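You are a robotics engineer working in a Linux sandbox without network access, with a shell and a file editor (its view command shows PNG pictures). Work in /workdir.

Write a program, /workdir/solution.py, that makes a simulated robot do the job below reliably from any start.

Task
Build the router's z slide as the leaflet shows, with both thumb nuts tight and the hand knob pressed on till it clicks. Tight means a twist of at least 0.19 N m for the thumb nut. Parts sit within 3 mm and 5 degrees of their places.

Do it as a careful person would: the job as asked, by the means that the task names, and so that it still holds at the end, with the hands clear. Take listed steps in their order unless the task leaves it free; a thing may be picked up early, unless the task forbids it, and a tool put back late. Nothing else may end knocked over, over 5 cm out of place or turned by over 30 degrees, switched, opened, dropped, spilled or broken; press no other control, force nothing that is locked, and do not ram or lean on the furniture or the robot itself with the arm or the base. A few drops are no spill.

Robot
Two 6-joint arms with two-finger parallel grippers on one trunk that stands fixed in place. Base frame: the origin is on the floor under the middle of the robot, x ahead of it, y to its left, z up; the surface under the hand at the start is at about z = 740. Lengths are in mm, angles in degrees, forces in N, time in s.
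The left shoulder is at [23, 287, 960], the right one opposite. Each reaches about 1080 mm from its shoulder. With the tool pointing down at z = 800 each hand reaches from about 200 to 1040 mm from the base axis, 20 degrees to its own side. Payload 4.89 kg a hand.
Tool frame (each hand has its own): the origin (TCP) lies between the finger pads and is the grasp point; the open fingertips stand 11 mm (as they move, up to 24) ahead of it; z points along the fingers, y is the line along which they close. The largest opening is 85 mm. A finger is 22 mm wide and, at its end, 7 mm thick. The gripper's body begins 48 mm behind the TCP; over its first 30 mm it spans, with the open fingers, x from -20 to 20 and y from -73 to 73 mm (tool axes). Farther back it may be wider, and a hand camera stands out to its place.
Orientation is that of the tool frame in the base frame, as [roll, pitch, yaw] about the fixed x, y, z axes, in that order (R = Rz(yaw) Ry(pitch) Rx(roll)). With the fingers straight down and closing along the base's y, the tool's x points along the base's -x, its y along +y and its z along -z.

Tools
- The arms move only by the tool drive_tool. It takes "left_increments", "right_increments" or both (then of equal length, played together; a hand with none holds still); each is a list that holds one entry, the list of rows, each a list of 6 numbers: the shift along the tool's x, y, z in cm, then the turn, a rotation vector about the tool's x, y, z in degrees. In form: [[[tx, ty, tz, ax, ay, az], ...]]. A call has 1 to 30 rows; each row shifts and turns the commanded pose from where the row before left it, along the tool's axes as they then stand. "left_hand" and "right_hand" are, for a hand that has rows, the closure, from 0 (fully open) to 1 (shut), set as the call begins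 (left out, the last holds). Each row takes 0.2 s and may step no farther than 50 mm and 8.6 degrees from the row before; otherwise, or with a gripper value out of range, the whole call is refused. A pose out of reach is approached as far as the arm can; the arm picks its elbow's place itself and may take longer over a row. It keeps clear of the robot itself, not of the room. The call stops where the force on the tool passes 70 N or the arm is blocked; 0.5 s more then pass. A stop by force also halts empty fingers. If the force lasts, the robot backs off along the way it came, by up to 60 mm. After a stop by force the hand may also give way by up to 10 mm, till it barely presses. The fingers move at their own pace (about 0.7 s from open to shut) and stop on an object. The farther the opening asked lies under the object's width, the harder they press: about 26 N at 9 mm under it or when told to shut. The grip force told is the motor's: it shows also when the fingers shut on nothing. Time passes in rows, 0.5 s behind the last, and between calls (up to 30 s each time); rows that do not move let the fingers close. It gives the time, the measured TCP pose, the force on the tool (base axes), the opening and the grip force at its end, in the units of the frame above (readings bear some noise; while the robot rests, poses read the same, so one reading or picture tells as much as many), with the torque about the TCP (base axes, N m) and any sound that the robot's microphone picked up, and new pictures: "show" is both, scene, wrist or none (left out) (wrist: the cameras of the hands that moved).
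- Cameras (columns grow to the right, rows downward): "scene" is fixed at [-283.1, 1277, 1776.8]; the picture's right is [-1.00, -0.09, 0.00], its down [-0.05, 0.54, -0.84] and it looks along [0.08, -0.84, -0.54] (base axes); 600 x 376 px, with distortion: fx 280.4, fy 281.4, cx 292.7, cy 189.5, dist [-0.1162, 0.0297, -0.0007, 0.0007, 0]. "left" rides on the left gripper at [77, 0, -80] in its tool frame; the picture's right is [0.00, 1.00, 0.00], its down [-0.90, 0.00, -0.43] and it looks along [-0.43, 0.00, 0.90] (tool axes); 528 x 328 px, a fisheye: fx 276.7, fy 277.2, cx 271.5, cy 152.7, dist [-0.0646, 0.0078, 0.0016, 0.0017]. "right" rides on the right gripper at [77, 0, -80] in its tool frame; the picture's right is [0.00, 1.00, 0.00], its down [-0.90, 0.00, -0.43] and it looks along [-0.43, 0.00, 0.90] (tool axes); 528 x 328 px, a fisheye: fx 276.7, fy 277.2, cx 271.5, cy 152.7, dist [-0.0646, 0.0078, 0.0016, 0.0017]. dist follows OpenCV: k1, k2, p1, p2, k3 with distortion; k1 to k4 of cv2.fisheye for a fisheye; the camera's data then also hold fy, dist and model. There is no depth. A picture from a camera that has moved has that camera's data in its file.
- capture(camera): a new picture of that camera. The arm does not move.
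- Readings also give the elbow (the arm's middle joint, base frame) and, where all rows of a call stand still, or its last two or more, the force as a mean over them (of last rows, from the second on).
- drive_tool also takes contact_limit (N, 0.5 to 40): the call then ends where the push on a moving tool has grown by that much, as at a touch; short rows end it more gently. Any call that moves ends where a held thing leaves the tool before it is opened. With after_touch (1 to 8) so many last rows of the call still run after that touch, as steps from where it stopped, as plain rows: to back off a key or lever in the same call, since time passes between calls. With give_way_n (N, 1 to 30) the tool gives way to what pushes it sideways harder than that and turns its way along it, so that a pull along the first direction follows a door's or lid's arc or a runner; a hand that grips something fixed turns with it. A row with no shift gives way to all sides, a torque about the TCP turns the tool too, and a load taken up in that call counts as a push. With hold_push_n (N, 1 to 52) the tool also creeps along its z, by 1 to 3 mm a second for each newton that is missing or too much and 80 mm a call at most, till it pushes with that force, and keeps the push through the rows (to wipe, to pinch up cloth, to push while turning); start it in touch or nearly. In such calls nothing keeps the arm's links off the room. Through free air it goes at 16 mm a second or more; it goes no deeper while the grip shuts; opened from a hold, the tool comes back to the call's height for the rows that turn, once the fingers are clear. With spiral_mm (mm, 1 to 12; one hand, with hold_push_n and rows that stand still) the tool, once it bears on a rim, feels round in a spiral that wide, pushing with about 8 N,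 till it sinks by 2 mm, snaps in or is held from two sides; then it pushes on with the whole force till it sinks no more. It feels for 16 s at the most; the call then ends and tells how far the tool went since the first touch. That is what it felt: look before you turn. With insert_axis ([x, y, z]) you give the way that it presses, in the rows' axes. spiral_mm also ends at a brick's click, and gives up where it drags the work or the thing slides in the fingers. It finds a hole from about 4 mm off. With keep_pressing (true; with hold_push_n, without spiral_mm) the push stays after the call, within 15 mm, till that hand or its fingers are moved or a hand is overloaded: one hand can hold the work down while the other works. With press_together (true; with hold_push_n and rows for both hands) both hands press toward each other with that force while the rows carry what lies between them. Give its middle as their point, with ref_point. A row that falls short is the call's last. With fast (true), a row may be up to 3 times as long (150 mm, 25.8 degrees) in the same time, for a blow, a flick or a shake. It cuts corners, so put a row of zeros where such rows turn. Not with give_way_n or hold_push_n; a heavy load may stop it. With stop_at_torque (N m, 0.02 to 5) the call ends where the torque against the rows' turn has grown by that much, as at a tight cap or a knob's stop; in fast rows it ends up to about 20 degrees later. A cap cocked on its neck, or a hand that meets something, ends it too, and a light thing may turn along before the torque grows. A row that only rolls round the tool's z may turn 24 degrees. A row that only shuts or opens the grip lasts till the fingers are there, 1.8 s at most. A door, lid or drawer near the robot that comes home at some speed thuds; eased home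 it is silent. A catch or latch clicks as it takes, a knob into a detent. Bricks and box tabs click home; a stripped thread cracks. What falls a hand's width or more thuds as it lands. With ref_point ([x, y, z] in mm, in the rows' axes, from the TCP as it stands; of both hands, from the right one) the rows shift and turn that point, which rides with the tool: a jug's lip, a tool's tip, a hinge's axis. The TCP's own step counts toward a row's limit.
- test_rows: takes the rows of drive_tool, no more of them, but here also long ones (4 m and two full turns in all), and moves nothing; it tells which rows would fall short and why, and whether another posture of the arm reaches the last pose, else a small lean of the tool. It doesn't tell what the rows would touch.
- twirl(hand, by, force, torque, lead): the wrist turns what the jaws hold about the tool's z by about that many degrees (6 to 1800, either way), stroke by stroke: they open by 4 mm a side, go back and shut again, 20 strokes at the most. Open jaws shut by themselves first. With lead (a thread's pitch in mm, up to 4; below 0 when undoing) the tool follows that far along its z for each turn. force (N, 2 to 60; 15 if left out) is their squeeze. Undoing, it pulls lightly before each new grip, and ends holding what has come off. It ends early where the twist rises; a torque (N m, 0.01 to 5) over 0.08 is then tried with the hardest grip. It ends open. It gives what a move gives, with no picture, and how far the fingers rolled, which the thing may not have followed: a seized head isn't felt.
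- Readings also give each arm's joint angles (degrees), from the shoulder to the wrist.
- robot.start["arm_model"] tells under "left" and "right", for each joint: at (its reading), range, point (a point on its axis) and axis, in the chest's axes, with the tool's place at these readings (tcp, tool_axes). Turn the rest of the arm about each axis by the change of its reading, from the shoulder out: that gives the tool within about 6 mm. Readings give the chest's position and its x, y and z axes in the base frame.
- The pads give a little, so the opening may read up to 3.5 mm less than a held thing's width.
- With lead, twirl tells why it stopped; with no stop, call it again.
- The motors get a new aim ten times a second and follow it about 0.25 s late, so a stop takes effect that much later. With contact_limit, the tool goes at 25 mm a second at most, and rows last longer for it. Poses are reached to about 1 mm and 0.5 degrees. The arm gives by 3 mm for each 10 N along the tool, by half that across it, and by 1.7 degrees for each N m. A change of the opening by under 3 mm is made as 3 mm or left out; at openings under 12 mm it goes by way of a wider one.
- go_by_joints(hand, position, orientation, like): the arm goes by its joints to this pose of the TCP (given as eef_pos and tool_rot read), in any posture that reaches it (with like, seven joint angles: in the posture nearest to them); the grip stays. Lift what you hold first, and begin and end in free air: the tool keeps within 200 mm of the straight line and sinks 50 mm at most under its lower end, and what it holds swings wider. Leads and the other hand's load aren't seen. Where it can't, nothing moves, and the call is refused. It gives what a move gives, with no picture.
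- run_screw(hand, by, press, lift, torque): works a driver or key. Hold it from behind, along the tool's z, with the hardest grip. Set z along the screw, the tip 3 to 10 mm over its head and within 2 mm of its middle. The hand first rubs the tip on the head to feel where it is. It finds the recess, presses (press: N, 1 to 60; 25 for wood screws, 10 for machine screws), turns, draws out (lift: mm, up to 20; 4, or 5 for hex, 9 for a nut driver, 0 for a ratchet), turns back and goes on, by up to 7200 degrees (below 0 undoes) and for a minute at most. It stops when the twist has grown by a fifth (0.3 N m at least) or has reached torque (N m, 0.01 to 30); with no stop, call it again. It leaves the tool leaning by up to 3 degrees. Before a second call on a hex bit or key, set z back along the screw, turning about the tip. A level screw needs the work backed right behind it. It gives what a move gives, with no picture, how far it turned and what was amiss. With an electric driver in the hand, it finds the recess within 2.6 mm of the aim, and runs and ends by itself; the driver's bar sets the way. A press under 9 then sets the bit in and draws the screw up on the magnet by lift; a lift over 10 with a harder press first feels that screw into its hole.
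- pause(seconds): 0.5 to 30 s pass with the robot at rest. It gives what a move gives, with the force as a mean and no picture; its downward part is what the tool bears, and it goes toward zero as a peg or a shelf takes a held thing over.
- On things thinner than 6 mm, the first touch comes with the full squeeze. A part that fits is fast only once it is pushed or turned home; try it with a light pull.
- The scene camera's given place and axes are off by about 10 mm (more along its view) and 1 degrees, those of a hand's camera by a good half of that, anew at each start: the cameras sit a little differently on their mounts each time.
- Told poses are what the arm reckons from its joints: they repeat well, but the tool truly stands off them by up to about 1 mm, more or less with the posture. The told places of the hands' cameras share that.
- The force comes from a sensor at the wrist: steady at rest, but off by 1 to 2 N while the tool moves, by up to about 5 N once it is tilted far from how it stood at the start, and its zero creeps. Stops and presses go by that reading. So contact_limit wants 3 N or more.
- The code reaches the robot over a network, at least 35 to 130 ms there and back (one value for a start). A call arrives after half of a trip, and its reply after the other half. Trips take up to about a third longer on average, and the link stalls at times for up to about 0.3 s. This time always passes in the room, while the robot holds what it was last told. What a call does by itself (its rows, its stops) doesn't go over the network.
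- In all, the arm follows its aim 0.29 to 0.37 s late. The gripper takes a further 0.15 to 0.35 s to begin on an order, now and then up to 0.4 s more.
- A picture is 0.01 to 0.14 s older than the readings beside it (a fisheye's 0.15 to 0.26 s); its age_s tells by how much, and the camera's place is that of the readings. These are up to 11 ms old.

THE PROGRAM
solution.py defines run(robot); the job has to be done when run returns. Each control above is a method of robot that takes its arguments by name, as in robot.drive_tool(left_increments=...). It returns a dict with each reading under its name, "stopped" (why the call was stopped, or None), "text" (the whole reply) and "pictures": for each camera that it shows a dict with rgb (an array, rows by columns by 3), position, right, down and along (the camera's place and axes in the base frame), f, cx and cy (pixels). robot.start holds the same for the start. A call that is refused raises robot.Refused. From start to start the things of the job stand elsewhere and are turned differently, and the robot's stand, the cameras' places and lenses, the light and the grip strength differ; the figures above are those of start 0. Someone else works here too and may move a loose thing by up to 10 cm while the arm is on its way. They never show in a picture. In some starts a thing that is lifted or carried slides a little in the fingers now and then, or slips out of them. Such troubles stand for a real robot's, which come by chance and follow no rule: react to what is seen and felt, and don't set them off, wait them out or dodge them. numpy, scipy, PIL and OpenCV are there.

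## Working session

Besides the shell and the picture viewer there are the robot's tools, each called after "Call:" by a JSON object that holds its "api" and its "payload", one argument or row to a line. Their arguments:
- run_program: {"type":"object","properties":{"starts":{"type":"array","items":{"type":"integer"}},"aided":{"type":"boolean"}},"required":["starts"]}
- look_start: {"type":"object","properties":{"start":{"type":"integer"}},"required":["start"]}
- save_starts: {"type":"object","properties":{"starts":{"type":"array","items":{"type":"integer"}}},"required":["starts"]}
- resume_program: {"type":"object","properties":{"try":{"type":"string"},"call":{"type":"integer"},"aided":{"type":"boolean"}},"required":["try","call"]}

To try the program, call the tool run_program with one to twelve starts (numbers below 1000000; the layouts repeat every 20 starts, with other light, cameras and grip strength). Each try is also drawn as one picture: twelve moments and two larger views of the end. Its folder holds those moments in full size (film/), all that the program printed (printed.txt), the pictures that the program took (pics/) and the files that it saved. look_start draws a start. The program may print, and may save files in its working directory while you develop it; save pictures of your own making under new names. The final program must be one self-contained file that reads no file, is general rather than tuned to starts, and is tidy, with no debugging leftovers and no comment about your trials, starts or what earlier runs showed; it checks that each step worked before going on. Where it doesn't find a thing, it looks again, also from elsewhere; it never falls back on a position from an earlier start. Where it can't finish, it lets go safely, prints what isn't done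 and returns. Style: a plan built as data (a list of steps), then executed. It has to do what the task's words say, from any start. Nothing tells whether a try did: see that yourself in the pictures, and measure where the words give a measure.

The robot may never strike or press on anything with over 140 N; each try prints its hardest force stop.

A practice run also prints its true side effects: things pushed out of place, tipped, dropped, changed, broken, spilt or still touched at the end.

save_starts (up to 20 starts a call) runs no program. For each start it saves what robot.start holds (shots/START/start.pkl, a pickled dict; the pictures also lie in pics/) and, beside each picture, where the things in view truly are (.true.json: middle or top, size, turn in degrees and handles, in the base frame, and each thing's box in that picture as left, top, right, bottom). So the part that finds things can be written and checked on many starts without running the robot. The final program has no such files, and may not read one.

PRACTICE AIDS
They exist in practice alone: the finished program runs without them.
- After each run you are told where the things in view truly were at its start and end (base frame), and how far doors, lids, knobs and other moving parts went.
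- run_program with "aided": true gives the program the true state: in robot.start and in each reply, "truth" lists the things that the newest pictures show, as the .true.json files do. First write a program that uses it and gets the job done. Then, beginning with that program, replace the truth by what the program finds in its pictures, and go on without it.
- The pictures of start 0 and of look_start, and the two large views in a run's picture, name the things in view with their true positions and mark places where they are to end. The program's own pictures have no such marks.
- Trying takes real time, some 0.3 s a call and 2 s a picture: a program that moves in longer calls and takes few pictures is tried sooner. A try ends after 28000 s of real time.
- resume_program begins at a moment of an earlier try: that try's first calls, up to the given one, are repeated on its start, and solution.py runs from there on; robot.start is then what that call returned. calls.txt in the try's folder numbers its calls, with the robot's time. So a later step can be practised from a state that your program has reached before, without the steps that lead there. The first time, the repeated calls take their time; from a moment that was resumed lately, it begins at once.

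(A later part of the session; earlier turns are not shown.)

```bash
cd /workdir; sed -n 1,300p src/d_job.py
```

```text
# ---------------------------------------------------------------- choosing how to move a part

# aside: how far off the middle of the pads the part is taken.
# width: of the part between the pads.      gap: opening of the jaws on the way to it.
Grasp = namedtuple("Grasp", "pose aside width gap cost")
# final: whether the place is the part's own, or only a stop on the way.
Move = namedtuple("Move", "arm grasp place final cost")
YAWS = np.arange(-172.5, 173, 7.5)


def lean_of(part, yaw):
    """The pitch by which the part's axis leans, as a hand at this yaw sees it."""
    axis = part.rot[:, 2] @ about_z(yaw)
    return np.degrees(np.arctan2(-axis[0], axis[2]))


def across_faces(part, yaw=0):
    """Whether jaws at this yaw close along the part's axis."""
    return abs(part.rot[:, 2] @ about_z(yaw)[:, 1]) > 0.7


def yaws_for(part):
    """The yaws at which the pads lie flat on the part."""
    if not spin_of(part):
        return YAWS
    if part.is_round:
        lines = heading(part.rot[:, 2]) + np.array([0, 90] if 65 < part.tilt < 115 and not part.is_long else [0])
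    else:
        lines = [heading(part.rot[:, 1 if abs(part.rot[2, 1]) < 0.7 else 2]) + 90]
    return [line % 180 - back for line in lines for back in (0, 180)]


def grasp_pose(part, yaw, pitch, aside=0):
    """The pose in which a hand with this yaw and pitch takes the part."""
    grip, axes, ahead = GRIPS[part.kind], tool_axes(yaw, pitch), about_z(yaw)[:, 0]
    if part.tilt < 40:
        tips = part.at([0, 0, part.half_height - grip.depth]) + aside * ahead
        tips[2] += 11 * abs(np.sin(np.radians(pitch - lean_of(part, yaw))))
    else:
        middle, beyond = part.pos + aside * (ahead if part.is_round else part.rot[:, 0]), 3
        if part.kind == "bush" and part.tilt >= 140:
            middle = middle - 6 * part.rot[:, 2]
        if part.is_round and part.tilt < 140 and not across_faces(part, yaw):
            middle, beyond = part.at([0, 0, part.half_height - grip.station - aside]), 6
        lowest = part.points[:, 2].min() + 1.2 + 11 * abs(np.sin(np.radians(pitch)))
        tips = middle + axes[:, 2] * min(beyond, (middle[2] - lowest) / -axes[2, 2])
    return np.r_[tips - tip_ahead(grip.width) * axes[:, 2], yaw, pitch]


def held_in(part, pose):
    """The part in the tool frame, once the jaws have shut on it at the pose."""
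    held = part.seen_from(pose[:3], tool_axes(*pose[3:]))
    held.pos[1] = 0
    if not across_faces(held):
        square_up = np.cross(held.rot[:, 2], [0, 1, 0]) * -held.rot[1, 2]
        held.rot = Rotation.from_rotvec(square_up).as_matrix() @ held.rot
    return held


def pinch(held):
    """The width of a held part between the pads, and the length over which they bear on it."""
    width = GRIPS[held.kind].width
    if held.points[:, 2].min() < -44:
        return width, 0
    if across_faces(held) or not held.is_round:
        return 2 * held.half_height if across_faces(held) else width, 10
    for solid in sorted(SHAPES[held.kind], key=lambda solid: -solid.radius):
        axis = held.at(np.arange(solid.low + 0.1, solid.high, 0.2)[:, None] * [0, 0, 1])
        chords = np.array([0, -0.8, 0.8])[:, None, None] * solid.radius * np.cross(held.rot[:, 2], [0, 1, 0])
        x, _, z = (axis + chords).T
        covered = (np.abs(x) < 10) & (z < tip_ahead(width))
        if covered.any():
            return 2 * solid.radius, 0.2 * covered[:, 0].sum()
    return width, 0


def grasps(part, room):
    """All ways to take the part."""
    pitches = (0, 8, -8, 16, -16, 24, -24) if part.tilt < 8 else range(-60, 37, 4)
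    asides = {aside: 0.8 * abs(aside) for aside in (0, 4, -4, 7, -7)}
    if part.is_long and part.tilt > 40:
        asides = {aside: 0.15 * abs(aside) for aside in (0, *OTHER_STATIONS[part.kind])}
    for yaw, pitch, aside in product(yaws_for(part), pitches, asides):
        pose = grasp_pose(part, yaw, pitch, aside)
        width, bite = pinch(held_in(part, pose))
        if bite >= 3:
            clear, gap = max((room.clearance(pose, hand_cloud(gap)), gap) for gap in (width + 12, width + 6))
            if clear:
                yield Grasp(pose, aside, width, gap, 12 / clear + 40 / bite + asides[aside] + abs(yaw) / 120 + (gap < width + 12))


def shoves(part, room):
    """All ways to push the part with the fingertips, as (cost, opening, poses to go through)."""
    core, hand = 0.6 * (part.points - part.pos) @ TOOL_DOWN, hand_cloud(0)
    middle, lowest, highest = np.r_[part.pos, 0, 0], part.points[:, 2].min(), part.points[:, 2].max()
    for course in heading(part.rot[:, 2 if part.is_round else 0]) + np.arange(0, 360, 22.5):
        ahead, across = np.c_[about_z(course)[:, :2].T, np.zeros((2, 2))]
        behind = middle + ahead * ((part.points - part.pos) @ ahead[:3]).min()
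        for length in range(10, 160, 10):
            if room.floor(middle + length * ahead, core, 1) > middle[2] + 2:
                break
            if length < 30 or room.floor(middle + length * ahead, core, 14) > middle[2] + 2:
                continue
            for turn, pitch, aside in product((90, -90, 0, 180), (0, 16, -16, 24, -24, 32, -32), (0, 3, -3, 6, -6, 9, -9, 12, -12)):
                yaw = (course + turn + 180) % 360 - 180
                start = np.r_[(behind - 16 * ahead + aside * across)[:2], lowest + 2, yaw, pitch]
                start[:3] -= tip_ahead(0) * tool_axes(yaw, pitch)[:, 2]
                if room.floor(start, hand) > start[2] + 15:
                    continue
                start[2] = max(start[2], *(room.floor(start + way * ahead, hand) for way in range(0, length + 11, 5)))
                tips = start[:3] + hand @ tool_axes(yaw, pitch).T
                off_middle = np.abs((tips[tips[:, 2] < 0.8 * highest + 0.2 * lowest] - part.pos) @ across[:3]).min(initial=99)
                if off_middle < 5:
                    cost = length / 10 + abs(aside) + off_middle + abs(pitch) / 5 + abs(yaw) / 60
                    yield cost, 0, [start, start + (length + 8) * ahead]
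            break


def swings(shaft, leaflet, room):
    """Likewise for a shaft that has rolled against the leaflet: a slanted pad hooks behind its end and swings that out."""
    ahead, hand = np.r_[leaflet.rot[:, 0], 0, 0], hand_cloud(30)
    for sign, turn, pitch in product((1, -1), (45, 35, 25), (0, 8, 16)):
        end = shaft.at([0, 0, sign * shaft.half_height])
        along = np.r_[(shaft.pos - end)[:2] / shaft.half_height, 0, 0, 0]
        side = np.sign(along[:3] @ leaflet.rot[:, 1])
        yaw = heading(ahead) + side * turn
        points, corner = (np.array(local) @ tool_axes(yaw, pitch).T for local in (hand, [-11, -15 * side, tip_ahead(30)]))
        sole = points[:, 2].min()
        beyond = ((points - corner) @ ahead[:3] - 0.52 * (points[:, 2] - sole)).max()
        if shaft.tilt > 70 and (end - leaflet.pos) @ ahead[:3] > -30 and beyond < 8:
            at_end = np.r_[end[:2] - corner[:2], TABLE + 1.5 - sole, yaw, pitch]
            for swing in (55, 42, 30):
                path = [at_end + on * along - out * ahead for on, out in ((-8, 15), (-8, -7), (10, -7), (10 + 0.6 * swing, swing))]
                if all(room.floor(pose, hand) < pose[2] for pose in path[:3] + between(*path[2:], 5)):
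                    yield 120 - swing + pitch - turn / 3, 30, path


def gap_between(thing, other):
    return np.linalg.norm(thing.points[::3, None] - other.points[::3], axis=2).min()


def pose_to_put(held, middle, yaw, pitch):
    return np.r_[middle - tool_axes(yaw, pitch) @ held.pos, yaw, pitch]


def approach_of(step):
    """How far over its seat the part's lower end is level with what it meets first."""
    return step.mouth + max(solid.high for solid in SHAPES[step.part]) - step.seat


def hover_of(step):
    """How far over its seat the part is held while it is looked at."""
    return approach_of(step) + (25 if step.part in SHAFTS else 14)


def hover_over(pick, kind):
    return raised(pick, min(GRIPS[kind].depth, 12) + 30)


class Chooser:
    """Finds the best arm, grasp and way of putting for a part."""

    def __init__(self, arms, part, step, others, failed=()):
        self.arms, self.part, self.step, self.others, self.failed = arms, part, step, others, failed
        self.room = Room(self.others)
        self.cloud = hand_cloud(GRIPS[part.kind].width + 7)
        self.grasps = list(grasps(part, self.room))
        self.spot = None

    def best(self):
        """Straight to its place if that can be done, else turned upright on the table, else only shifted."""
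        part, ways = self.part, []
        if self.step and part.tilt < (135 if part.kind in SHAFTS else 40):
            ways.append((self.put_in_place, self.upright, self.others))
        if part.kind not in SHAFTS:
            ways.append((self.put_on_table, self.upright, self.others))
        if part.tilt > 40:
            ways.append((self.put_on_table, lambda yaw: [0], [*self.others, part]))
        for put, turns, shunned in ways:
            self.spot = self.free_spot(shunned)
            moves = sorted(self.moves(put, turns), key=lambda move: move.cost)
            for move in moves[:5] + moves[5::len(moves) // 12 + 1]:
                if self.has_ways(move):
                    return move
        return None

    def moves(self, put, turns):
        part, places = self.part, {}
        for arm, grasp in product(self.arms, self.grasps):
            pick = grasp.pose
            if not (arm.reaches(pick) and arm.reaches(hover_over(pick, part.kind))):
                continue
            failures = sum(np.abs(pick - pose).max() < 20 for pose in self.failed)
            if failures > 1:
                continue
            cost = grasp.cost + abs(part.pos[1] - 250 * arm.sign) / 400 + 4 * failures
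            for pitch in pick[4] + np.array(turns(pick[3])):
                key = arm.side, pick[4], grasp.aside, round(pitch), spin_of(part) and round(pick[3])
                if key not in places and -62 < pitch < 38:
                    places[key] = list(put(arm, held_in(part, pick), pitch))
                for place, more in places.get(key, []):
                    yield Move(arm, grasp, place, put == self.put_in_place,
                               cost + more + abs(pitch) / 6 + abs(place[3] - pick[3]) / 150)

    def has_ways(self, move):
        """Whether the hand can get to the part, on with it, and away again."""
        arm, pick, held = move.arm, move.grasp.pose, held_in(self.part, move.grasp.pose)
        placed = held.carried_by(move.place[:3], tool_axes(*move.place[3:]))
        if Room([*self.others, placed]).route(arm, raised(move.place, 30), arm.home, self.cloud) is None:
            return False
        if Room([*self.others, self.part]).route(arm, arm.pose, hover_over(pick, held.kind), hand_cloud(85)) is None:
            return False
        over = raised(move.place, hover_of(self.step) if move.final else 20)
        return self.room.route(arm, pick, over, np.vstack([self.cloud, held.points])) is not None

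    def upright(self, yaw):
        """The changes of pitch that stand the part up, or else turn it so that the next move can."""
        if across_faces(self.part, yaw):
            return [] if self.part.is_round else [90, -90]
        lean = lean_of(self.part, yaw)
        return [-lean] if abs(lean) < 135 else [90, -90]

    def put_in_place(self, arm, held, pitch):
        """A short part is seen best in the jaws where the two hands' cameras can face each other."""
        step = self.step
        if step.then == "tighten" and (abs(pitch) > 3 or abs(held.pos[0]) > 2):
            return
        for yaw in YAWS if held.is_round else heading(arm.base.rot[:, 0]) + np.array([-90, 90]):
            pose = pose_to_put(held, seated(step, arm.base).pos, yaw, pitch)
            short = max(self.room.floor(pose, self.cloud) - pose[2], 0)
            if short <= step.slack + 0.5 and arm.reaches(raised(pose, max(hover_of(step) + 10, TABLE + 195 - pose[2]))):
                yield pose, (short / 8 + 12 / max(self.room.clearance(raised(pose, short), self.cloud), 1)
                             + 4 * (yaw * arm.sign > -65 and not held.is_long))

    def put_on_table(self, arm, held, pitch):
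        """A part that is put down lying is best taken again with its top towards the robot."""
        for yaw in YAWS[1::2] if held.is_round else (-90, 0, 90):
            turned = held.carried_by(0, tool_axes(yaw, pitch))
            pose = pose_to_put(held, np.r_[self.spot, TABLE + turned.pos[2] - turned.points[:, 2].min()], yaw, pitch)
            short = max(self.room.floor(pose, np.vstack([self.cloud, held.points])) - pose[2], 0)
            if short < 9 and arm.reaches(pose) and arm.reaches(raised(pose, 50)):
                yield pose, (short / 2 + 12 / max(self.room.clearance(raised(pose, short), self.cloud), 1)
                             + abs(yaw) / 120 + 30 * (turned.rot[0, 2] + np.sin(np.radians(turned.tilt))))

    def free_spot(self, shunned):
        """The most open place on the table before the base that both arms reach, away from where picks have failed."""
        base = self.arms[0].base
        taken = np.vstack([thing.points[:, :2] for thing in shunned] + [pick[:2] for pick in self.failed])

        def worth(spot):
            poses = np.r_[spot, TABLE + 120, 0, 0], np.r_[spot - [25, 0], TABLE + 30, 0, 36]
            openness = min(np.linalg.norm(taken - spot, axis=1).min(), 110)
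            return (sum(arm.reaches(pose) for arm, pose in product(self.arms, poses)),
                    openness - 0.05 * np.linalg.norm(spot - base.pos[:2] + [150, 0]))

        return max((np.array([base.pos[0] - back, y]) for back in range(100, 201, 10) for y in range(-200, 261, 10)), key=worth)


# ---------------------------------------------------------------- doing the job

class Job:
    def __init__(self, robot):
        self.robot = robot
        self.bench = Bench(robot)
        self.eyes = Eyes(self.bench)
        self.failed_picks = []
        self.grasp = None

    # -- taking a part

    def move_for(self, part, step=None, without=None):
        others = [thing for thing in self.bench.things(but=part) if thing is not without]
        return Chooser(self.bench.arms, part, step, others, self.failed_picks).best()

    def choose(self, step):
        """Finds a part for the step, and the move that brings it on; or a loose part that is in its way."""
        for round_ in range(4):
            barred = []
            for part in self.eyes.each(step.part, self.turn_of):
                move = self.move_for(part, step)
                if move:
                    return part, move
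                barred.append(part)
            for part in barred:
                beside = [other for other in self.bench.loose_parts if other is not part and gap_between(part, other) < 60]
                barring = [other for other in beside if self.move_for(part, step, without=other)]
                if not barring and self.shove(part):
                    break
                for other in filter(None, map(self.eyes.check_on, barring or beside)):
                    move = self.move_for(other)
                    if move:
                        return other, move
            self.eyes.survey(extra=[step.part] * (len(barred) if round_ else 0))
        raise Mishap(f"no {step.part} was found that a hand can take")

    def shove(self, part):
        """Pushes a part that no hand can take to where it has more room. Returns False if there is no way to."""
        others, leaflet = self.bench.things(but=part), self.bench.fixtures["leaflet"]
        ways = list(shoves(part, Room(others)))
```

```bash
cd /workdir; sed -n 301,600p src/d_job.py
```

```text
        if part.kind in SHAFTS:
            ways += swings(part, leaflet, Room([thing for thing in others if thing is not leaflet]))
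        for _, opening, (start, *path) in sorted(ways, key=lambda way: way[0]):
            for arm in sorted(self.bench.arms, key=lambda arm: abs(start[1] - 250 * arm.sign)):
                if all(arm.reaches(raised(pose, by)) for pose in (start, *path) for by in (0, 40)):
                    if self.bench.way(arm, raised(start, 40), opening) is not None:
                        self.bench.travel(arm, raised(start, 40), opening)
                        if arm.feel_down(start[2], step=4):
                            for pose in path:
                                arm.move(pose, step=5, free=False, contact_limit=8)
                        arm.rise(40)
                        return True
        return False

    def make_room(self):
        """Moves those parts to an open place that would be hard to get at once the slide has grown."""
        base = self.bench.fixtures["base"]
        for step in {step.part: step for step in PLAN[3:] if step.part not in SHAFTS}.values():
            done = PLAN[:PLAN.index(step)]
            for part in self.bench.loose_parts:
                if part.kind == step.part and np.linalg.norm(part.pos - base.pos) < 170:
                    left = [thing for thing in self.bench.things(but=part) if thing.kind not in {other.part for other in done}]
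                    later = Chooser(self.bench.arms, part, step, left + [seated(other, base) for other in done]).best()
                    if not (later and later.final):
                        self.shift(part)

    def shift(self, lead):
        try:
            part = self.eyes.check_on(lead)
            move = part and self.move_for(part)
            if move:
                self.make(move, part)
        except Mishap as mishap:
            print(f"Making room: {mishap}")
            self.free_hands()
            self.eyes.survey()

    def turn_of(self, part):
        """Parts near the base go first, before it grows tall; parts that were hard to take go last."""
        failures = sum(np.linalg.norm((pick[:3] - part.pos)[:2]) < 30 for pick in self.failed_picks)
        return failures, np.linalg.norm(part.pos - self.bench.fixtures["base"].pos)

    def make(self, move, part, step=None):
        """The move's grasp counts as failed until the part is let go where it should be."""
        self.failed_picks.append(move.grasp.pose)
        self.take(part, move)
        if move.final:
            self.put_in(move.arm, step, *move.place[3:])
        else:
            self.set_down(move.arm, move.place)
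        self.failed_picks.pop()

    def take(self, part, move):
        arm, grasp = move.arm, move.grasp
        self.bench.travel(arm, hover_over(grasp.pose, part.kind), grasp.gap)
        self.eyes.confirm(arm, part)
        yaw, pitch = grasp.pose[3:]
        yaw += min(((other - yaw + 90) % 180 - 90 for other in yaws_for(part)), key=abs)
        pick = grasp_pose(part, yaw, pitch, grasp.aside)
        self.grasp = grasp._replace(pose=pick)
        arm.move(raised(hover_over(pick, part.kind), -8))
        if not arm.feel_down(pick[2], limit=7, step=4) and arm.pose[2] > pick[2] + 1.5:
            raise Mishap(f"the fingers met something on the way down to the {part.kind}")
        held = held_in(part, np.r_[arm.pose[:2], arm.pos[2], pick[3:]])
        arm.set_opening(grasp.width - SQUEEZE.get(part.kind, grasp.width))
        if arm.read("grasp_force") < 2:
            arm.drive(STILL)
        arm.held = held
        self.bench.parts.remove(part)
        self.check_hold(arm)

    def holds(self, arm):
        kind, width = arm.held.kind, self.grasp.width
        if kind in SQUEEZE and arm.read("grasp_force") > 2:
            return 0.6 * width < arm.opening < width + 1.5
        return (width - SQUEEZE[kind] + 0.8 if kind in SQUEEZE else 0.86 * width) < arm.opening < width + 1.5

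    def check_hold(self, arm):
        if not self.holds(arm):
            raise Mishap(f"the jaws do not hold the {arm.held.kind}")

    def let_go(self, arm):
        """Opens the jaws a little. Returns the part as it was held."""
        part, arm.held = arm.held.carried_by(arm.pos, arm.rot), None
        arm.set_opening(max(self.grasp.width, arm.opening) + 7)
        return part

    def set_down(self, arm, place):
        self.bench.travel(arm, raised(place, 20))
        self.check_hold(arm)
        floor = Room(self.bench.things()).floor(place, hand_cloud(arm.opening))
        arm.feel_down(max(place[2] - 6, floor), limit=4)
        self.bench.parts.append(self.let_go(arm))
        arm.rise(30)

    # -- fitting a part

    def bring(self, step):
        """Brings a part to the step's place, if need be with stops on the table. Returns the arm that is there."""
        for _ in range(5):
            part, move = self.choose(step)
            self.make(move, part, step)
            if move.final:
                return move.arm
        raise Mishap(f"the {step.part} could not be brought into a good place to take it")

    def put_in(self, arm, step, yaw, pitch):
        """Sets the held part on its place. Where it does not go in, the hand lifts it and looks again."""
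        seat, approach = seated(step, arm.base).pos, approach_of(step)
        for _ in range(2):
            expected = pose_to_put(arm.held, seat, yaw, pitch)
            self.bench.travel(arm, raised(expected, hover_of(step)))
            self.check_hold(arm)
            self.eyes.check_held(arm)
            self.check_hold(arm)
            if step.then != "tighten" and arm.held.half_height > 10:
                pitch -= lean_of(arm.held.carried_by(0, tool_axes(yaw, pitch)), yaw)
            goal = pose_to_put(arm.held, seat, yaw, pitch)
            if goal[2] + approach > arm.pose[2] - 5:
                arm.rise(goal[2] + approach + 10 - arm.pose[2])
            arm.move(raised(goal, approach + 5))
            floor = Room(self.bench.things()).floor(goal, hand_cloud(GRIPS[step.part].width + 7))
            enough = min(goal[2], expected[2] + 5) + step.slack + 1
            if self.work_in(arm, max(goal[2] - 20, floor), enough) or arm.pose[2] < goal[2] + min(approach - 8, 0.8 * approach):
                self.let_go(arm)
                return
            arm.rise(14)
        raise Mishap(f"the {step.part} does not go in")

    @staticmethod
    def work_in(arm, lowest, enough):
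        """Sinks towards the height lowest, and feels about where the part catches above enough."""
        for _ in range(3):
            if arm.feel_down(lowest) or arm.pose[2] < enough:
                return True
            arm.drive(STILL, hold_push_n=10, spiral_mm=5, insert_axis=(-arm.aim_rot[2]).tolist())
            arm.take_measured_pose()
            if arm.pose[2] < max(enough, lowest):
                return True
        return False

    def reach_for(self, step, part):
        """Brings an open hand to a part that is in its place already. Returns its arm."""
        room, gap, over = Room(self.bench.things()), GRIPS[part.kind].width + 7, approach_of(step) + 25
        poses = [(arm, grasp_pose(part, yaw, 0)) for arm in self.bench.arms for yaw in (YAWS if part.is_round else (-90, 90))]
        poses = [(arm, pose) for arm, pose in poses if arm.reaches(raised(pose, over))]
        if not poses:
            raise Mishap(f"no hand reaches the {step.part}")
        arm, pose = max(poses, key=lambda entry: room.clearance(raised(entry[1], step.slack + 1), hand_cloud(gap)))
        self.bench.parts.append(part)
        try:
            self.bench.travel(arm, raised(pose, over), gap)
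        finally:
            self.bench.parts.remove(part)
        arm.feel_down(max(pose[2], room.floor(pose, hand_cloud(gap))), step=4)
        return arm

    def press(self, arm, part, force):
        """Presses on the part with the fingertips. Returns how far it stands proud."""
        shaft = GRIPS[part.kind].shaft
        opening = shaft + 4 if shaft else 0
        yaw, pitch = arm.pose[3:]
        tips = part.at([0, 0, part.half_height + 11 * abs(np.sin(np.radians(pitch)))])
        touch = np.r_[tips - tip_ahead(opening) * tool_axes(yaw, pitch)[:, 2], yaw, pitch]
        arm.rise(max(GRIPS[part.kind].depth + 5, touch[2] + 10 - arm.pose[2]))
        arm.move(np.r_[touch[:2], arm.pose[2:]], opening=opening)
        arm.set_opening(opening)
        arm.feel_down(touch[2] - 2.5 - 0.4 * force, limit=force, step=1)
        proud = arm.pos[2] - touch[2]
        arm.rise(10)
        return proud

    def tamp(self, arm, part):
        for force, tolerance in ((6, 2), (14, 3)):
            proud = self.press(arm, part, force)
            if abs(proud) < tolerance:
                return
        raise Mishap(f"the {part.kind} is felt {proud:.0f} mm over its seat")

    def click(self, arm, part):
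        arm.link.heard = ""
        for force in (30, 40):
            proud = self.press(arm, part, force)
            if "snap" in arm.link.heard or "click" in arm.link.heard:
                return
        raise Mishap(f"the {part.kind} does not click, {proud:.0f} mm over its seat")

    def tighten(self, arm, part):
        yaw = arm.pose[3]
        for _ in range(6):
            text = arm.link.call("twirl", hand=arm.side, by=1800, lead=1.0, torque=0.3)["text"]
            arm.take_measured_pose()
            if "torque asked" in text or "nothing" in text:
                break
        arm.rise(20)
        arm.move(np.r_[arm.pose[:3], yaw, 0])
        if "torque asked" not in text:
            raise Mishap(f"the {part.kind} does not get tight")
        part.pos[2] -= NUT_RUN
        self.tamp(arm, part)

    # -- the steps

    def do(self, step):
        """Does one step. After a mishap it looks at how things stand, and goes on from there."""
        misfits, last_survey = 0, self.eyes.surveys + 12
        for attempt in range(10):
            arm = None
            try:
                if attempt:
                    arm = self.resume(step, take_off=misfits in (2, 4, 6))
                arm = arm or self.bring(step)
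                self.bench.parts.append(self.finish(arm, step))
                return
            except Mishap as mishap:
                print(f"{step.name}: {mishap}")
                misfits += arm is not None
                self.free_hands()
                if self.eyes.surveys > last_survey:
                    break
        raise Mishap("too many tries")

    def finish(self, arm, step):
        """Does what follows once the part is set on, and checks that it is in its place. Returns the part."""
        part, is_felt = seated(step, arm.base), step.then != "let slide"
        if is_felt:
            if abs(arm.pose[4]) > 10:
                arm = self.reach_for(step, part)
            {"tamp": self.tamp, "tighten": self.tighten, "click": self.click}[step.then](arm, part)
        seen = self.eyes.over_seat(step)
        if seen is None or abs(seen.pos[2] - part.pos[2]) > (5 if is_felt else 3):
            raise Mishap(f"the {step.part} is not seen in its place")
        part.fitted = True
        return part

    def resume(self, step, take_off):
        """Returns an arm at the step's part if that is to stay in its place; else it takes stock of the loose parts."""
        self.bench.unsure = [heap_on(self.bench.fixtures["base"])]
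        try:
            part = self.eyes.over_seat(step)
            if part is None:
                return self.eyes.survey()
        finally:
            self.bench.unsure = []
        proud = part.pos[2] - TABLE - step.seat
        if proud < 2.5 and not take_off or proud < -2 and step.then == "tighten":
            return self.reach_for(step, part)
        self.bench.parts = [other for other in self.bench.parts if other.fitted or other.kind != part.kind] + [part]
        return None

    def free_hands(self):
        """Puts what is still held back where it came from, and takes the hands away."""
        for arm in self.bench.arms:
            if arm.held and self.holds(arm):
                try:
                    self.set_down(arm, self.grasp.pose)
                except Mishap as mishap:
                    print(f"Putting back: {mishap}")
            if arm.held:
                self.let_go(arm)
            try:
                self.bench.park(arm)
            except Mishap as mishap:
                print(f"The {arm.side} hand is not clear: {mishap}.")

    def run(self):
        todo = list(PLAN)
        try:
            self.eyes.get_bearings(self.robot.start["pictures"])
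            self.make_room()
            while todo:
                self.do(todo[0])
                todo.pop(0)
        except Exception as trouble:
            print(f"Stopped: {trouble}. Not done: {', '.join(step.name for step in todo)}.")
        self.free_hands()
        if not todo:
            print("The z slide is built.")


def run(robot):
    Job(robot).run()
```

Call:
{"api": "run_program", "payload": {
  "starts": [170,171,172,173,174,175,176,177,178,179],
  "aided": false
}}

```text
start 170: the program ran to its end; ended at 1816 s after 613 calls; force stops 0; side effects: none; picture: runs/052_start170/film.png
truly, at the start (base frame, mm): ball bearing middle [856.0, -105.0, 752.0], turned -101.0 degrees; guide rod middle [895.0, 370.0, 809.0], turned -90.0 degrees; rubber buffer middle [713.0, -226.0, 745.0], turned -61.0 degrees; flanged bush middle [756.0, -167.0, 757.0], turned 114.0 degrees; ball bearing middle [890.0, -60.0, 760.0], turned -90.0 degrees; guide rod middle [895.0, 260.0, 809.0], turned -90.0 degrees; rubber buffer middle [950.0, -169.0, 745.0], turned -91.0 degrees; flanged bush middle [754.0, -37.0, 757.0], turned -132.0 degrees; carriage middle [737.0, 158.0, 754.0], turned 81.0 degrees; lead screw middle [895.0, 315.0, 816.0], turned -90.0 degrees; top bridge middle [702.0, 338.0, 747.0], turned -57.0 degrees; spacer middle [669.0, -121.0, 745.0], turned -155.0 degrees; thumb nut middle [930.0, 3.0, 748.0], turned -5.0 degrees; thumb nut middle [644.0, 57.0, 748.0], turned -131.0 degrees; hand knob middle [825.0, -242.0, 750.0], turned -98.0 degrees
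truly, at the end (base frame, mm): ball bearing middle [845.0, 100.0, 878.0], turned -21.0 degrees; guide rod middle [845.0, 134.0, 817.0], turned -158.0 degrees; flanged bush middle [845.0, 134.0, 803.0], turned -13.0 degrees; guide rod middle [845.0, 66.0, 817.0], turned -168.0 degrees; flanged bush middle [845.0, 66.0, 803.0], turned 152.0 degrees; carriage middle [845.0, 100.0, 798.0], turned 90.0 degrees; lead screw middle [845.0, 100.0, 837.0], turned -90.0 degrees; top bridge middle [845.0, 100.0, 873.0], turned -90.0 degrees; spacer middle [845.0, 100.0, 887.0], turned 136.0 degrees; thumb nut middle [845.0, 162.0, 887.0], turned -123.0 degrees; thumb nut middle [845.0, 38.0, 887.0], turned 128.0 degrees; hand knob middle [845.0, 100.0, 902.0], turned -37.0 degrees
truly, parts that move: flat box lid flap turns from 90 (shut) to 0 (open) degrees: 0 at the start, 0 to 0 on the way, 0 at the end; flat box left lid wing turns from 90 (shut) to 0 (open) degrees: 0 at the start, 0 to 0 on the way, 0 at the end; flat box lid turns from 90 (shut) to 0 (open) degrees: 0 at the start, 0 to 0 on the way, 0 at the end; flat box right lid wing turns from 90 (shut) to 0 (open) degrees: 0 at the start, 0 to 0 on the way, 0 at the end
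The z slide is built.

start 171: the program ran to its end; ended at 1655 s after 563 calls; force stops 0; side effects: none; picture: runs/052_start171/film.png
truly, at the start (base frame, mm): ball bearing middle [741.0, -126.0, 752.0], turned -90.0 degrees; guide rod middle [795.0, 320.0, 809.0], turned -90.0 degrees; rubber buffer middle [836.0, -9.0, 745.0], turned 58.0 degrees; flanged bush middle [642.0, -175.0, 757.0], turned -118.0 degrees; ball bearing middle [788.0, -126.0, 756.0], turned -93.0 degrees; guide rod middle [795.0, 210.0, 809.0], turned -90.0 degrees; rubber buffer middle [617.0, -32.0, 745.0], turned 96.0 degrees; flanged bush middle [679.0, -36.0, 757.0], turned 65.0 degrees; carriage middle [644.0, 67.0, 754.0], turned -51.0 degrees; lead screw middle [795.0, 265.0, 816.0], turned -90.0 degrees; top bridge middle [638.0, 242.0, 747.0], turned -42.0 degrees; spacer middle [534.0, -67.0, 745.0], turned -50.0 degrees; thumb nut middle [672.0, -279.0, 748.0], turned -106.0 degrees; thumb nut middle [607.0, -107.0, 748.0], turned 51.0 degrees; hand knob middle [935.0, -257.0, 750.0], turned -12.0 degrees
truly, at the end (base frame, mm): guide rod middle [745.0, 84.0, 817.0], turned -155.0 degrees; flanged bush middle [745.0, 84.0, 803.0], turned 160.0 degrees; ball bearing middle [745.0, 50.0, 878.0], turned -90.0 degrees; guide rod middle [745.0, 16.0, 817.0], turned -13.0 degrees; flanged bush middle [745.0, 16.0, 803.0], turned 123.0 degrees; carriage middle [746.0, 50.0, 798.0], turned -90.0 degrees; lead screw middle [745.0, 50.0, 837.0], turned -90.0 degrees; top bridge middle [745.0, 50.0, 873.0], turned -90.0 degrees; spacer middle [745.0, 50.0, 887.0], turned 19.0 degrees; thumb nut middle [745.0, 112.0, 887.0], turned -72.0 degrees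; thumb nut middle [745.0, -12.0, 887.0], turned 86.0 degrees; hand knob middle [745.0, 50.0, 902.0], turned 56.0 degrees; flat box right lid wing middle [618.0, 714.0, 741.0], turned to 0.0 degrees (shut 90.0, open 0.0); flat box lid flap middle [720.0, 620.0, 741.0], turned to 0.0 degrees (shut 90.0, open 0.0)
truly, parts that move: flat box right lid wing turns from 90 (shut) to 0 (open) degrees: 0 at the start, 0 to 0 on the way, 0 at the end; flat box lid flap turns from 90 (shut) to 0 (open) degrees: 0 at the start, 0 to 0 on the way, 0 at the end
The z slide is built.

start 172: the program ran to its end; ended at 1728 s after 611 calls; force stops 0; side effects: none; picture: runs/052_start172/film.png
truly, at the start (base frame, mm): ball bearing middle [582.0, -198.0, 752.0], turned -86.0 degrees; guide rod middle [645.0, 270.0, 809.0], turned -90.0 degrees; rubber buffer middle [763.0, -78.0, 745.0], turned -88.0 degrees; flanged bush middle [678.0, 64.0, 757.0], turned 40.0 degrees; ball bearing middle [630.0, -196.0, 752.0], turned -81.0 degrees; guide rod middle [645.0, 160.0, 809.0], turned -90.0 degrees; rubber buffer middle [494.0, -142.0, 745.0], turned -121.0 degrees; flanged bush middle [821.0, -295.0, 757.0], turned -161.0 degrees; carriage middle [425.0, 304.0, 754.0], turned 72.0 degrees; lead screw middle [645.0, 215.0, 816.0], turned -90.0 degrees; top bridge middle [573.0, 380.0, 747.0], turned 41.0 degrees; spacer middle [468.0, 12.0, 745.0], turned 116.0 degrees; thumb nut middle [391.0, 68.0, 748.0], turned 133.0 degrees; thumb nut middle [387.0, -242.0, 748.0], turned 52.0 degrees; hand knob middle [514.0, 109.0, 750.0], turned -120.0 degrees
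truly, at the end (base frame, mm): guide rod middle [595.0, 34.0, 817.0], turned -153.0 degrees; flanged bush middle [595.0, -34.0, 803.0], turned -9.0 degrees; ball bearing middle [595.0, 0.0, 878.0], turned -82.0 degrees; guide rod middle [595.0, -34.0, 817.0], turned -155.0 degrees; rubber buffer middle [595.0, -35.0, 779.0], turned -50.0 degrees; flanged bush middle [595.0, 34.0, 803.0], turned -74.0 degrees; carriage middle [595.0, 0.0, 798.0], turned 91.0 degrees; lead screw middle [595.0, 0.0, 837.0], turned -89.0 degrees; top bridge middle [595.0, 0.0, 873.0], turned 90.0 degrees; spacer middle [595.0, 0.0, 887.0], turned 49.0 degrees; thumb nut middle [595.0, -62.0, 887.0], turned 33.0 degrees; thumb nut middle [595.0, 62.0, 887.0], turned 86.0 degrees; hand knob middle [595.0, 0.0, 902.0], turned 172.0 degrees; flat box lid flap middle [570.0, 570.0, 741.0], turned to 0.0 degrees (shut 90.0, open 0.0); flat box right lid wing middle [468.0, 664.0, 741.0], turned to 0.0 degrees (shut 90.0, open 0.0); flat box lid middle [570.0, 667.0, 741.0], turned to 0.0 degrees (shut 90.0, open 0.0)
truly, parts that move: flat box lid flap turns from 90 (shut) to 0 (open) degrees: 0 at the start, 0 to 0 on the way, 0 at the end; flat box right lid wing turns from 90 (shut) to 0 (open) degrees: 0 at the start, 0 to 0 on the way, 0 at the end; flat box lid turns from 90 (shut) to 0 (open) degrees: 0 at the start, 0 to 0 on the way, 0 at the end; flat box left lid wing turns from 90 (shut) to 0 (open) degrees: 0 at the start, 0 to 0 on the way, 0 at the end; flat box back wall turns from 90 (shut) to 0 (open) degrees: -0 at the start, -0 to -0 on the way, -0 at the end; flat box right back ear turns from 90 (shut) to 0 (open) degrees: 0 at the start, 0 to 0 on the way, 0 at the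 end
second buffer: stopped in row 6 (right hand): the held thing left the tool
The z slide is built.

start 173: the program ran to its end; ended at 1797 s after 633 calls; force stops 0; side effects: none; picture: runs/052_start173/film.png
truly, at the start (base frame, mm): ball bearing middle [764.0, -207.0, 752.0], turned -76.0 degrees; guide rod middle [795.0, 270.0, 809.0], turned -90.0 degrees; rubber buffer middle [602.0, 73.0, 745.0], turned -154.0 degrees; flanged bush middle [872.0, -256.0, 757.0], turned -12.0 degrees; ball bearing middle [790.0, -160.0, 760.0], turned -90.0 degrees; guide rod middle [795.0, 160.0, 809.0], turned -90.0 degrees; rubber buffer middle [653.0, -97.0, 745.0], turned -72.0 degrees; flanged bush middle [642.0, -216.0, 757.0], turned -21.0 degrees; carriage middle [910.0, 273.0, 754.0], turned 145.0 degrees; lead screw middle [795.0, 215.0, 816.0], turned -90.0 degrees; top bridge middle [646.0, 225.0, 747.0], turned 79.0 degrees; spacer middle [846.0, -212.0, 745.0], turned -160.0 degrees; thumb nut middle [670.0, -40.0, 748.0], turned 121.0 degrees; thumb nut middle [878.0, 34.0, 748.0], turned 136.0 degrees; hand knob middle [667.0, -268.0, 750.0], turned 86.0 degrees
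truly, at the end (base frame, mm): ball bearing middle [745.0, -1.0, 878.0], turned -8.0 degrees; guide rod middle [745.0, 34.0, 817.0], turned -158.0 degrees; flanged bush middle [745.0, 34.0, 803.0], turned 62.0 degrees; guide rod middle [745.0, -34.0, 817.0], turned -157.0 degrees; flanged bush middle [745.0, -34.0, 803.0], turned 55.0 degrees; carriage middle [745.0, 0.0, 798.0], turned 90.0 degrees; lead screw middle [745.0, 0.0, 837.0], turned -90.0 degrees; top bridge middle [745.0, -1.0, 873.0], turned 90.0 degrees; spacer middle [745.0, 0.0, 887.0], turned -96.0 degrees; thumb nut middle [745.0, 62.0, 887.0], turned 156.0 degrees; thumb nut middle [745.0, -62.0, 887.0], turned 34.0 degrees; hand knob middle [745.0, 0.0, 902.0], turned 152.0 degrees; flat box right lid wing middle [618.0, 664.0, 741.0], turned to 0.0 degrees (shut 90.0, open 0.0); flat box lid flap middle [720.0, 570.0, 741.0], turned to 0.0 degrees (shut 90.0, open 0.0)
truly, parts that move: flat box right lid wing turns from 90 (shut) to 0 (open) degrees: 0 at the start, 0 to 0 on the way, 0 at the end; flat box lid flap turns from 90 (shut) to 0 (open) degrees: 0 at the start, 0 to 0 on the way, 0 at the end; flat box left lid wing turns from 90 (shut) to 0 (open) degrees: 0 at the start, 0 to 0 on the way, 0 at the end; flat box lid turns from 90 (shut) to 0 (open) degrees: 0 at the start, 0 to 0 on the way, 0 at the end; flat box right back ear turns from 90 (shut) to 0 (open) degrees: 0 at the start, 0 to 0 on the way, 0 at the end
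second buffer: stopped in row 2 (left hand): the held thing left the tool
The z slide is built.

start 174: the program ran to its end; ended at 1857 s after 621 calls; force stops 0; side effects: none; picture: runs/052_start174/film.png
truly, at the start (base frame, mm): ball bearing middle [701.0, -99.0, 752.0], turned -82.0 degrees; guide rod middle [745.0, 370.0, 809.0], turned -90.0 degrees; rubber buffer middle [594.0, 22.0, 745.0], turned 80.0 degrees; flanged bush middle [855.0, -63.0, 757.0], turned 49.0 degrees; ball bearing middle [704.0, -57.0, 752.0], turned -84.0 degrees; guide rod middle [745.0, 260.0, 809.0], turned -90.0 degrees; rubber buffer middle [775.0, -2.0, 745.0], turned 92.0 degrees; flanged bush middle [589.0, -26.0, 757.0], turned -17.0 degrees; carriage middle [509.0, 252.0, 754.0], turned -120.0 degrees; lead screw middle [745.0, 315.0, 816.0], turned -90.0 degrees; top bridge middle [638.0, 273.0, 747.0], turned 96.0 degrees; spacer middle [525.0, -47.0, 745.0], turned -29.0 degrees; thumb nut middle [588.0, -234.0, 748.0], turned 116.0 degrees; thumb nut middle [492.0, 167.0, 748.0], turned 103.0 degrees; hand knob middle [521.0, -180.0, 750.0], turned -44.0 degrees
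truly, at the end (base frame, mm): ball bearing middle [695.0, 100.0, 878.0], turned -82.0 degrees; guide rod middle [695.0, 134.0, 817.0], turned -157.0 degrees; rubber buffer middle [695.0, 66.0, 779.0], turned 4.0 degrees; flanged bush middle [695.0, 134.0, 803.0], turned 121.0 degrees; guide rod middle [695.0, 66.0, 817.0], turned -158.0 degrees; flanged bush middle [695.0, 66.0, 803.0], turned 60.0 degrees; carriage middle [695.0, 99.0, 798.0], turned -90.0 degrees; lead screw middle [695.0, 100.0, 837.0], turned -90.0 degrees; top bridge middle [695.0, 100.0, 873.0], turned 90.0 degrees; spacer middle [695.0, 100.0, 887.0], turned 39.0 degrees; thumb nut middle [695.0, 162.0, 887.0], turned 159.0 degrees; thumb nut middle [695.0, 38.0, 887.0], turned 1.0 degrees; hand knob middle [695.0, 100.0, 902.0], turned 23.0 degrees; motor terminal middle [670.0, -649.0, 761.0], turned -90.0 degrees; motor terminal middle [670.0, -695.0, 761.0], turned -90.0 degrees; flat box lid flap middle [670.0, 670.0, 741.0], turned to 0.0 degrees (shut 90.0, open 0.0)
truly, parts that move: flat box lid flap turns from 90 (shut) to 0 (open) degrees: 0 at the start, 0 to 0 on the way, 0 at the end; flat box right lid wing turns from 90 (shut) to 0 (open) degrees: 0 at the start, 0 to 0 on the way, 0 at the end
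carriage: the jaws do not hold the carriage
The z slide is built.

start 175: the program ran to its end; ended at 1792 s after 618 calls; force stops 0; side effects: none; picture: runs/052_start175/film.png
truly, at the start (base frame, mm): ball bearing middle [775.0, -103.0, 752.0], turned -80.0 degrees; guide rod middle [795.0, 370.0, 809.0], turned -90.0 degrees; rubber buffer middle [585.0, -101.0, 745.0], turned 166.0 degrees; flanged bush middle [632.0, 110.0, 757.0], turned 9.0 degrees; ball bearing middle [734.0, -103.0, 754.0], turned -104.0 degrees; guide rod middle [795.0, 260.0, 809.0], turned -90.0 degrees; rubber buffer middle [766.0, -247.0, 745.0], turned -7.0 degrees; flanged bush middle [636.0, 28.0, 757.0], turned -72.0 degrees; carriage middle [661.0, 327.0, 754.0], turned 72.0 degrees; lead screw middle [795.0, 315.0, 816.0], turned -90.0 degrees; top bridge middle [601.0, 213.0, 747.0], turned 177.0 degrees; spacer middle [562.0, -21.0, 745.0], turned -156.0 degrees; thumb nut middle [806.0, 164.0, 748.0], turned 159.0 degrees; thumb nut middle [751.0, -14.0, 748.0], turned -33.0 degrees; hand knob middle [573.0, 104.0, 750.0], turned -14.0 degrees; flat box lid flap middle [720.0, 670.0, 741.0], turned to 0.0 degrees (shut 90.0, open 0.0)
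truly, at the end (base frame, mm): ball bearing middle [745.0, 100.0, 878.0], turned 5.0 degrees; guide rod middle [745.0, 134.0, 817.0], turned -159.0 degrees; rubber buffer middle [745.0, 66.0, 779.0], turned -116.0 degrees; flanged bush middle [745.0, 66.0, 803.0], turned -72.0 degrees; guide rod middle [745.0, 66.0, 817.0], turned -156.0 degrees; flanged bush middle [745.0, 134.0, 803.0], turned -163.0 degrees; carriage middle [745.0, 100.0, 798.0], turned 90.0 degrees; lead screw middle [745.0, 100.0, 837.0], turned -90.0 degrees; top bridge middle [746.0, 100.0, 873.0], turned 90.0 degrees; spacer middle [745.0, 100.0, 887.0], turned -88.0 degrees; thumb nut middle [745.0, 162.0, 887.0], turned 67.0 degrees; thumb nut middle [745.0, 38.0, 887.0], turned -94.0 degrees; hand knob middle [745.0, 100.0, 902.0], turned -81.0 degrees; motor terminal middle [720.0, -649.0, 761.0], turned -90.0 degrees
truly, parts that move: flat box lid flap turns from 90 (shut) to 0 (open) degrees: 0 at the start, 0 to 0 on the way, 0 at the end; flat box left lid wing turns from 90 (shut) to 0 (open) degrees: 0 at the start, 0 to 0 on the way, 0 at the end; flat box lid turns from 90 (shut) to 0 (open) degrees: 0 at the start, 0 to 0 on the way, 0 at the end; flat box right lid wing turns from 90 (shut) to 0 (open) degrees: 0 at the start, 0 to 0 on the way, 0 at the end
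The z slide is built.

start 176: the program ran to its end; ended at 1983 s after 696 calls; force stops 0; side effects: none; picture: runs/052_start176/film.png
truly, at the start (base frame, mm): ball bearing middle [737.0, -205.0, 754.0], turned -75.0 degrees; guide rod middle [745.0, 270.0, 809.0], turned -90.0 degrees; rubber buffer middle [463.0, -142.0, 745.0], turned 12.0 degrees; flanged bush middle [528.0, -145.0, 757.0], turned 173.0 degrees; ball bearing middle [697.0, -162.0, 755.0], turned -91.0 degrees; guide rod middle [745.0, 160.0, 809.0], turned -90.0 degrees; rubber buffer middle [808.0, -133.0, 745.0], turned 134.0 degrees; flanged bush middle [572.0, -194.0, 757.0], turned -58.0 degrees; carriage middle [560.0, -12.0, 754.0], turned -102.0 degrees; lead screw middle [745.0, 215.0, 816.0], turned -90.0 degrees; top bridge middle [826.0, 173.0, 747.0], turned 99.0 degrees; spacer middle [807.0, -89.0, 745.0], turned -46.0 degrees; thumb nut middle [816.0, -31.0, 748.0], turned -133.0 degrees; thumb nut middle [607.0, -138.0, 748.0], turned 175.0 degrees; hand knob middle [522.0, -235.0, 750.0], turned 179.0 degrees
truly, at the end (base frame, mm): ball bearing middle [695.0, 0.0, 878.0], turned -78.0 degrees; guide rod middle [695.0, 34.0, 817.0], turned -165.0 degrees; flanged bush middle [695.0, -34.0, 803.0], turned 89.0 degrees; guide rod middle [695.0, -34.0, 817.0], turned -161.0 degrees; rubber buffer middle [695.0, -34.0, 779.0], turned -170.0 degrees; flanged bush middle [695.0, 34.0, 803.0], turned 32.0 degrees; carriage middle [695.0, 0.0, 798.0], turned -91.0 degrees; lead screw middle [695.0, 0.0, 837.0], turned -90.0 degrees; top bridge middle [695.0, 0.0, 873.0], turned 90.0 degrees; spacer middle [695.0, 0.0, 887.0], turned 6.0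 degrees; thumb nut middle [695.0, 62.0, 887.0], turned 43.0 degrees; thumb nut middle [695.0, -62.0, 887.0], turned -150.0 degrees; hand knob middle [695.0, 0.0, 902.0], turned -114.0 degrees; flat box right lid wing middle [568.0, 664.0, 741.0], turned to 0.0 degrees (shut 90.0, open 0.0); flat box lid flap middle [670.0, 570.0, 741.0], turned to 0.0 degrees (shut 90.0, open 0.0); flat box lid middle [670.0, 667.0, 741.0], turned to 0.0 degrees (shut 90.0, open 0.0)
truly, parts that move: flat box right lid wing turns from 90 (shut) to 0 (open) degrees: 0 at the start, 0 to 0 on the way, 0 at the end; flat box lid flap turns from 90 (shut) to 0 (open) degrees: 0 at the start, 0 to 0 on the way, 0 at the end; flat box lid turns from 90 (shut) to 0 (open) degrees: 0 at the start, 0 to 0 on the way, 0 at the end; flat box right back ear turns from 90 (shut) to 0 (open) degrees: 0 at the start, 0 to 0 on the way, 0 at the end
first thumb nut: stopped in row 7 (right hand): the held thing left the tool
The z slide is built.

start 177: the program ran to its end; ended at 1751 s after 609 calls; force stops 0; side effects: none; picture: runs/052_start177/film.png
truly, at the start (base frame, mm): ball bearing middle [699.0, -117.0, 752.0], turned -97.0 degrees; guide rod middle [745.0, 320.0, 809.0], turned -90.0 degrees; rubber buffer middle [807.0, -228.0, 745.0], turned 54.0 degrees; flanged bush middle [535.0, -147.0, 757.0], turned 71.0 degrees; ball bearing middle [740.0, -110.0, 760.0], turned -90.0 degrees; guide rod middle [745.0, 210.0, 809.0], turned -90.0 degrees; rubber buffer middle [579.0, 114.0, 745.0], turned -135.0 degrees; flanged bush middle [630.0, 28.0, 757.0], turned 64.0 degrees; carriage middle [869.0, 233.0, 754.0], turned 28.0 degrees; lead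 screw middle [745.0, 265.0, 816.0], turned -90.0 degrees; top bridge middle [597.0, 205.0, 747.0], turned -17.0 degrees; spacer middle [775.0, -55.0, 745.0], turned -178.0 degrees; thumb nut middle [534.0, 84.0, 748.0], turned -5.0 degrees; thumb nut middle [775.0, -11.0, 748.0], turned 119.0 degrees; hand knob middle [508.0, 22.0, 750.0], turned -65.0 degrees; flat box lid flap middle [670.0, 620.0, 741.0], turned to 0.0 degrees (shut 90.0, open 0.0)
truly, at the end (base frame, mm): ball bearing middle [695.0, 50.0, 878.0], turned -30.0 degrees; guide rod middle [695.0, 84.0, 817.0], turned -157.0 degrees; flanged bush middle [695.0, 16.0, 803.0], turned 157.0 degrees; guide rod middle [695.0, 16.0, 817.0], turned -167.0 degrees; rubber buffer middle [695.0, 16.0, 779.0], turned -53.0 degrees; flanged bush middle [695.0, 84.0, 803.0], turned -15.0 degrees; carriage middle [695.0, 50.0, 798.0], turned 90.0 degrees; lead screw middle [695.0, 50.0, 837.0], turned -90.0 degrees; top bridge middle [695.0, 50.0, 873.0], turned -90.0 degrees; spacer middle [695.0, 50.0, 887.0], turned -177.0 degrees; thumb nut middle [695.0, 112.0, 887.0], turned -107.0 degrees; thumb nut middle [695.0, -12.0, 887.0], turned 87.0 degrees; hand knob middle [695.0, 50.0, 902.0], turned -132.0 degrees; flat box right lid wing middle [568.0, 714.0, 741.0], turned to 0.0 degrees (shut 90.0, open 0.0); flat box lid flap middle [670.0, 620.0, 741.0], turned to 0.0 degrees (shut 90.0, open 0.0); motor terminal middle [670.0, -699.0, 761.0], turned -90.0 degrees
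truly, parts that move: flat box lid flap turns from 90 (shut) to 0 (open) degrees: 0 at the start, 0 to 0 on the way, 0 at the end; flat box right lid wing turns from 90 (shut) to 0 (open) degrees: 0 at the start, 0 to 0 on the way, 0 at the end; flat box lid turns from 90 (shut) to 0 (open) degrees: 0 at the start, 0 to 0 on the way, 0 at the end
first bush: stopped in row 7 (right hand): the held thing left the tool
The z slide is built.

start 178: the program ran to its end; ended at 1773 s after 583 calls; force stops 0; side effects: none; picture: runs/052_start178/film.png
truly, at the start (base frame, mm): ball bearing middle [782.0, -187.0, 752.0], turned -89.0 degrees; guide rod middle [845.0, 270.0, 809.0], turned -90.0 degrees; rubber buffer middle [737.0, -144.0, 745.0], turned 96.0 degrees; flanged bush middle [692.0, -145.0, 757.0], turned -37.0 degrees; ball bearing middle [830.0, -179.0, 752.0], turned -86.0 degrees; guide rod middle [845.0, 160.0, 809.0], turned -90.0 degrees; rubber buffer middle [648.0, -71.0, 745.0], turned -80.0 degrees; flanged bush middle [913.0, -171.0, 757.0], turned 79.0 degrees; carriage middle [641.0, 217.0, 754.0], turned -94.0 degrees; lead screw middle [845.0, 215.0, 816.0], turned -90.0 degrees; top bridge middle [742.0, 142.0, 747.0], turned 66.0 degrees; spacer middle [1010.0, -296.0, 745.0], turned 76.0 degrees; thumb nut middle [723.0, -325.0, 748.0], turned -86.0 degrees; thumb nut middle [902.0, -249.0, 748.0], turned -6.0 degrees; hand knob middle [687.0, -257.0, 750.0], turned -72.0 degrees
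truly, at the end (base frame, mm): ball bearing middle [795.0, 0.0, 878.0], turned -84.0 degrees; flanged bush middle [795.0, -34.0, 803.0], turned -138.0 degrees; flanged bush middle [795.0, 34.0, 803.0], turned 160.0 degrees; carriage middle [795.0, 0.0, 798.0], turned -90.0 degrees; lead screw middle [795.0, 0.0, 837.0], turned -91.0 degrees; top bridge middle [795.0, -1.0, 873.0], turned 90.0 degrees; spacer middle [795.0, 0.0, 887.0], turned 144.0 degrees; thumb nut middle [795.0, 62.0, 887.0], turned -47.0 degrees; thumb nut middle [795.0, -62.0, 887.0], turned 25.0 degrees; hand knob middle [795.0, 0.0, 902.0], turned -5.0 degrees; flat box right lid wing middle [668.0, 664.0, 741.0], turned to 0.0 degrees (shut 90.0, open 0.0)
truly, parts that move: flat box right lid wing turns from 90 (shut) to 0 (open) degrees: 0 at the start, 0 to 0 on the way, 0 at the end; flat box lid flap turns from 90 (shut) to 0 (open) degrees: 0 at the start, 0 to 0 on the way, 0 at the end
The z slide is built.

start 179: the program ran to its end; ended at 1717 s after 592 calls; force stops 0; side effects: none; picture: runs/052_start179/film.png
truly, at the start (base frame, mm): ball bearing middle [738.0, -148.0, 752.0], turned -96.0 degrees; guide rod middle [795.0, 320.0, 809.0], turned -90.0 degrees; rubber buffer middle [586.0, -119.0, 745.0], turned -79.0 degrees; flanged bush middle [555.0, -293.0, 757.0], turned -160.0 degrees; ball bearing middle [783.0, -156.0, 754.0], turned -74.0 degrees; guide rod middle [795.0, 210.0, 809.0], turned -90.0 degrees; rubber buffer middle [752.0, -67.0, 745.0], turned -60.0 degrees; flanged bush middle [599.0, -171.0, 757.0], turned -83.0 degrees; carriage middle [857.0, 96.0, 754.0], turned 94.0 degrees; lead screw middle [795.0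, 265.0, 816.0], turned -90.0 degrees; top bridge middle [637.0, 348.0, 747.0], turned -32.0 degrees; spacer middle [603.0, 138.0, 745.0], turned 34.0 degrees; thumb nut middle [664.0, -174.0, 748.0], turned -137.0 degrees; hand knob middle [688.0, 164.0, 750.0], turned -142.0 degrees
truly, at the end (base frame, mm): guide rod middle [745.0, 84.0, 817.0], turned -158.0 degrees; flanged bush middle [745.0, 84.0, 803.0], turned -87.0 degrees; ball bearing middle [745.0, 50.0, 878.0], turned -82.0 degrees; guide rod middle [745.0, 16.0, 817.0], turned -22.0 degrees; flanged bush middle [745.0, 16.0, 803.0], turned 8.0 degrees; carriage middle [745.0, 50.0, 798.0], turned 89.0 degrees; lead screw middle [745.0, 50.0, 837.0], turned -89.0 degrees; top bridge middle [746.0, 50.0, 873.0], turned -90.0 degrees; spacer middle [745.0, 50.0, 887.0], turned -31.0 degrees; thumb nut middle [745.0, -12.0, 887.0], turned -28.0 degrees; thumb nut middle [745.0, 112.0, 887.0], turned -94.0 degrees; hand knob middle [745.0, 50.0, 902.0], turned -141.0 degrees; flat box right lid wing middle [618.0, 714.0, 741.0], turned to 0.0 degrees (shut 90.0, open 0.0); flat box lid flap middle [720.0, 620.0, 741.0], turned to 0.0 degrees (shut 90.0, open 0.0)
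truly, parts that move: flat box right lid wing turns from 90 (shut) to 0 (open) degrees: 0 at the start, 0 to 0 on the way, 0 at the end; flat box lid flap turns from 90 (shut) to 0 (open) degrees: 0 at the start, 0 to 0 on the way, 0 at the end; flat box lid turns from 90 (shut) to 0 (open) degrees: 0 at the start, 0 to 0 on the way, 0 at the end; flat box left lid wing turns from 90 (shut) to 0 (open) degrees: 0 at the start, 0 to 0 on the way, 0 at the end
The z slide is built.
```

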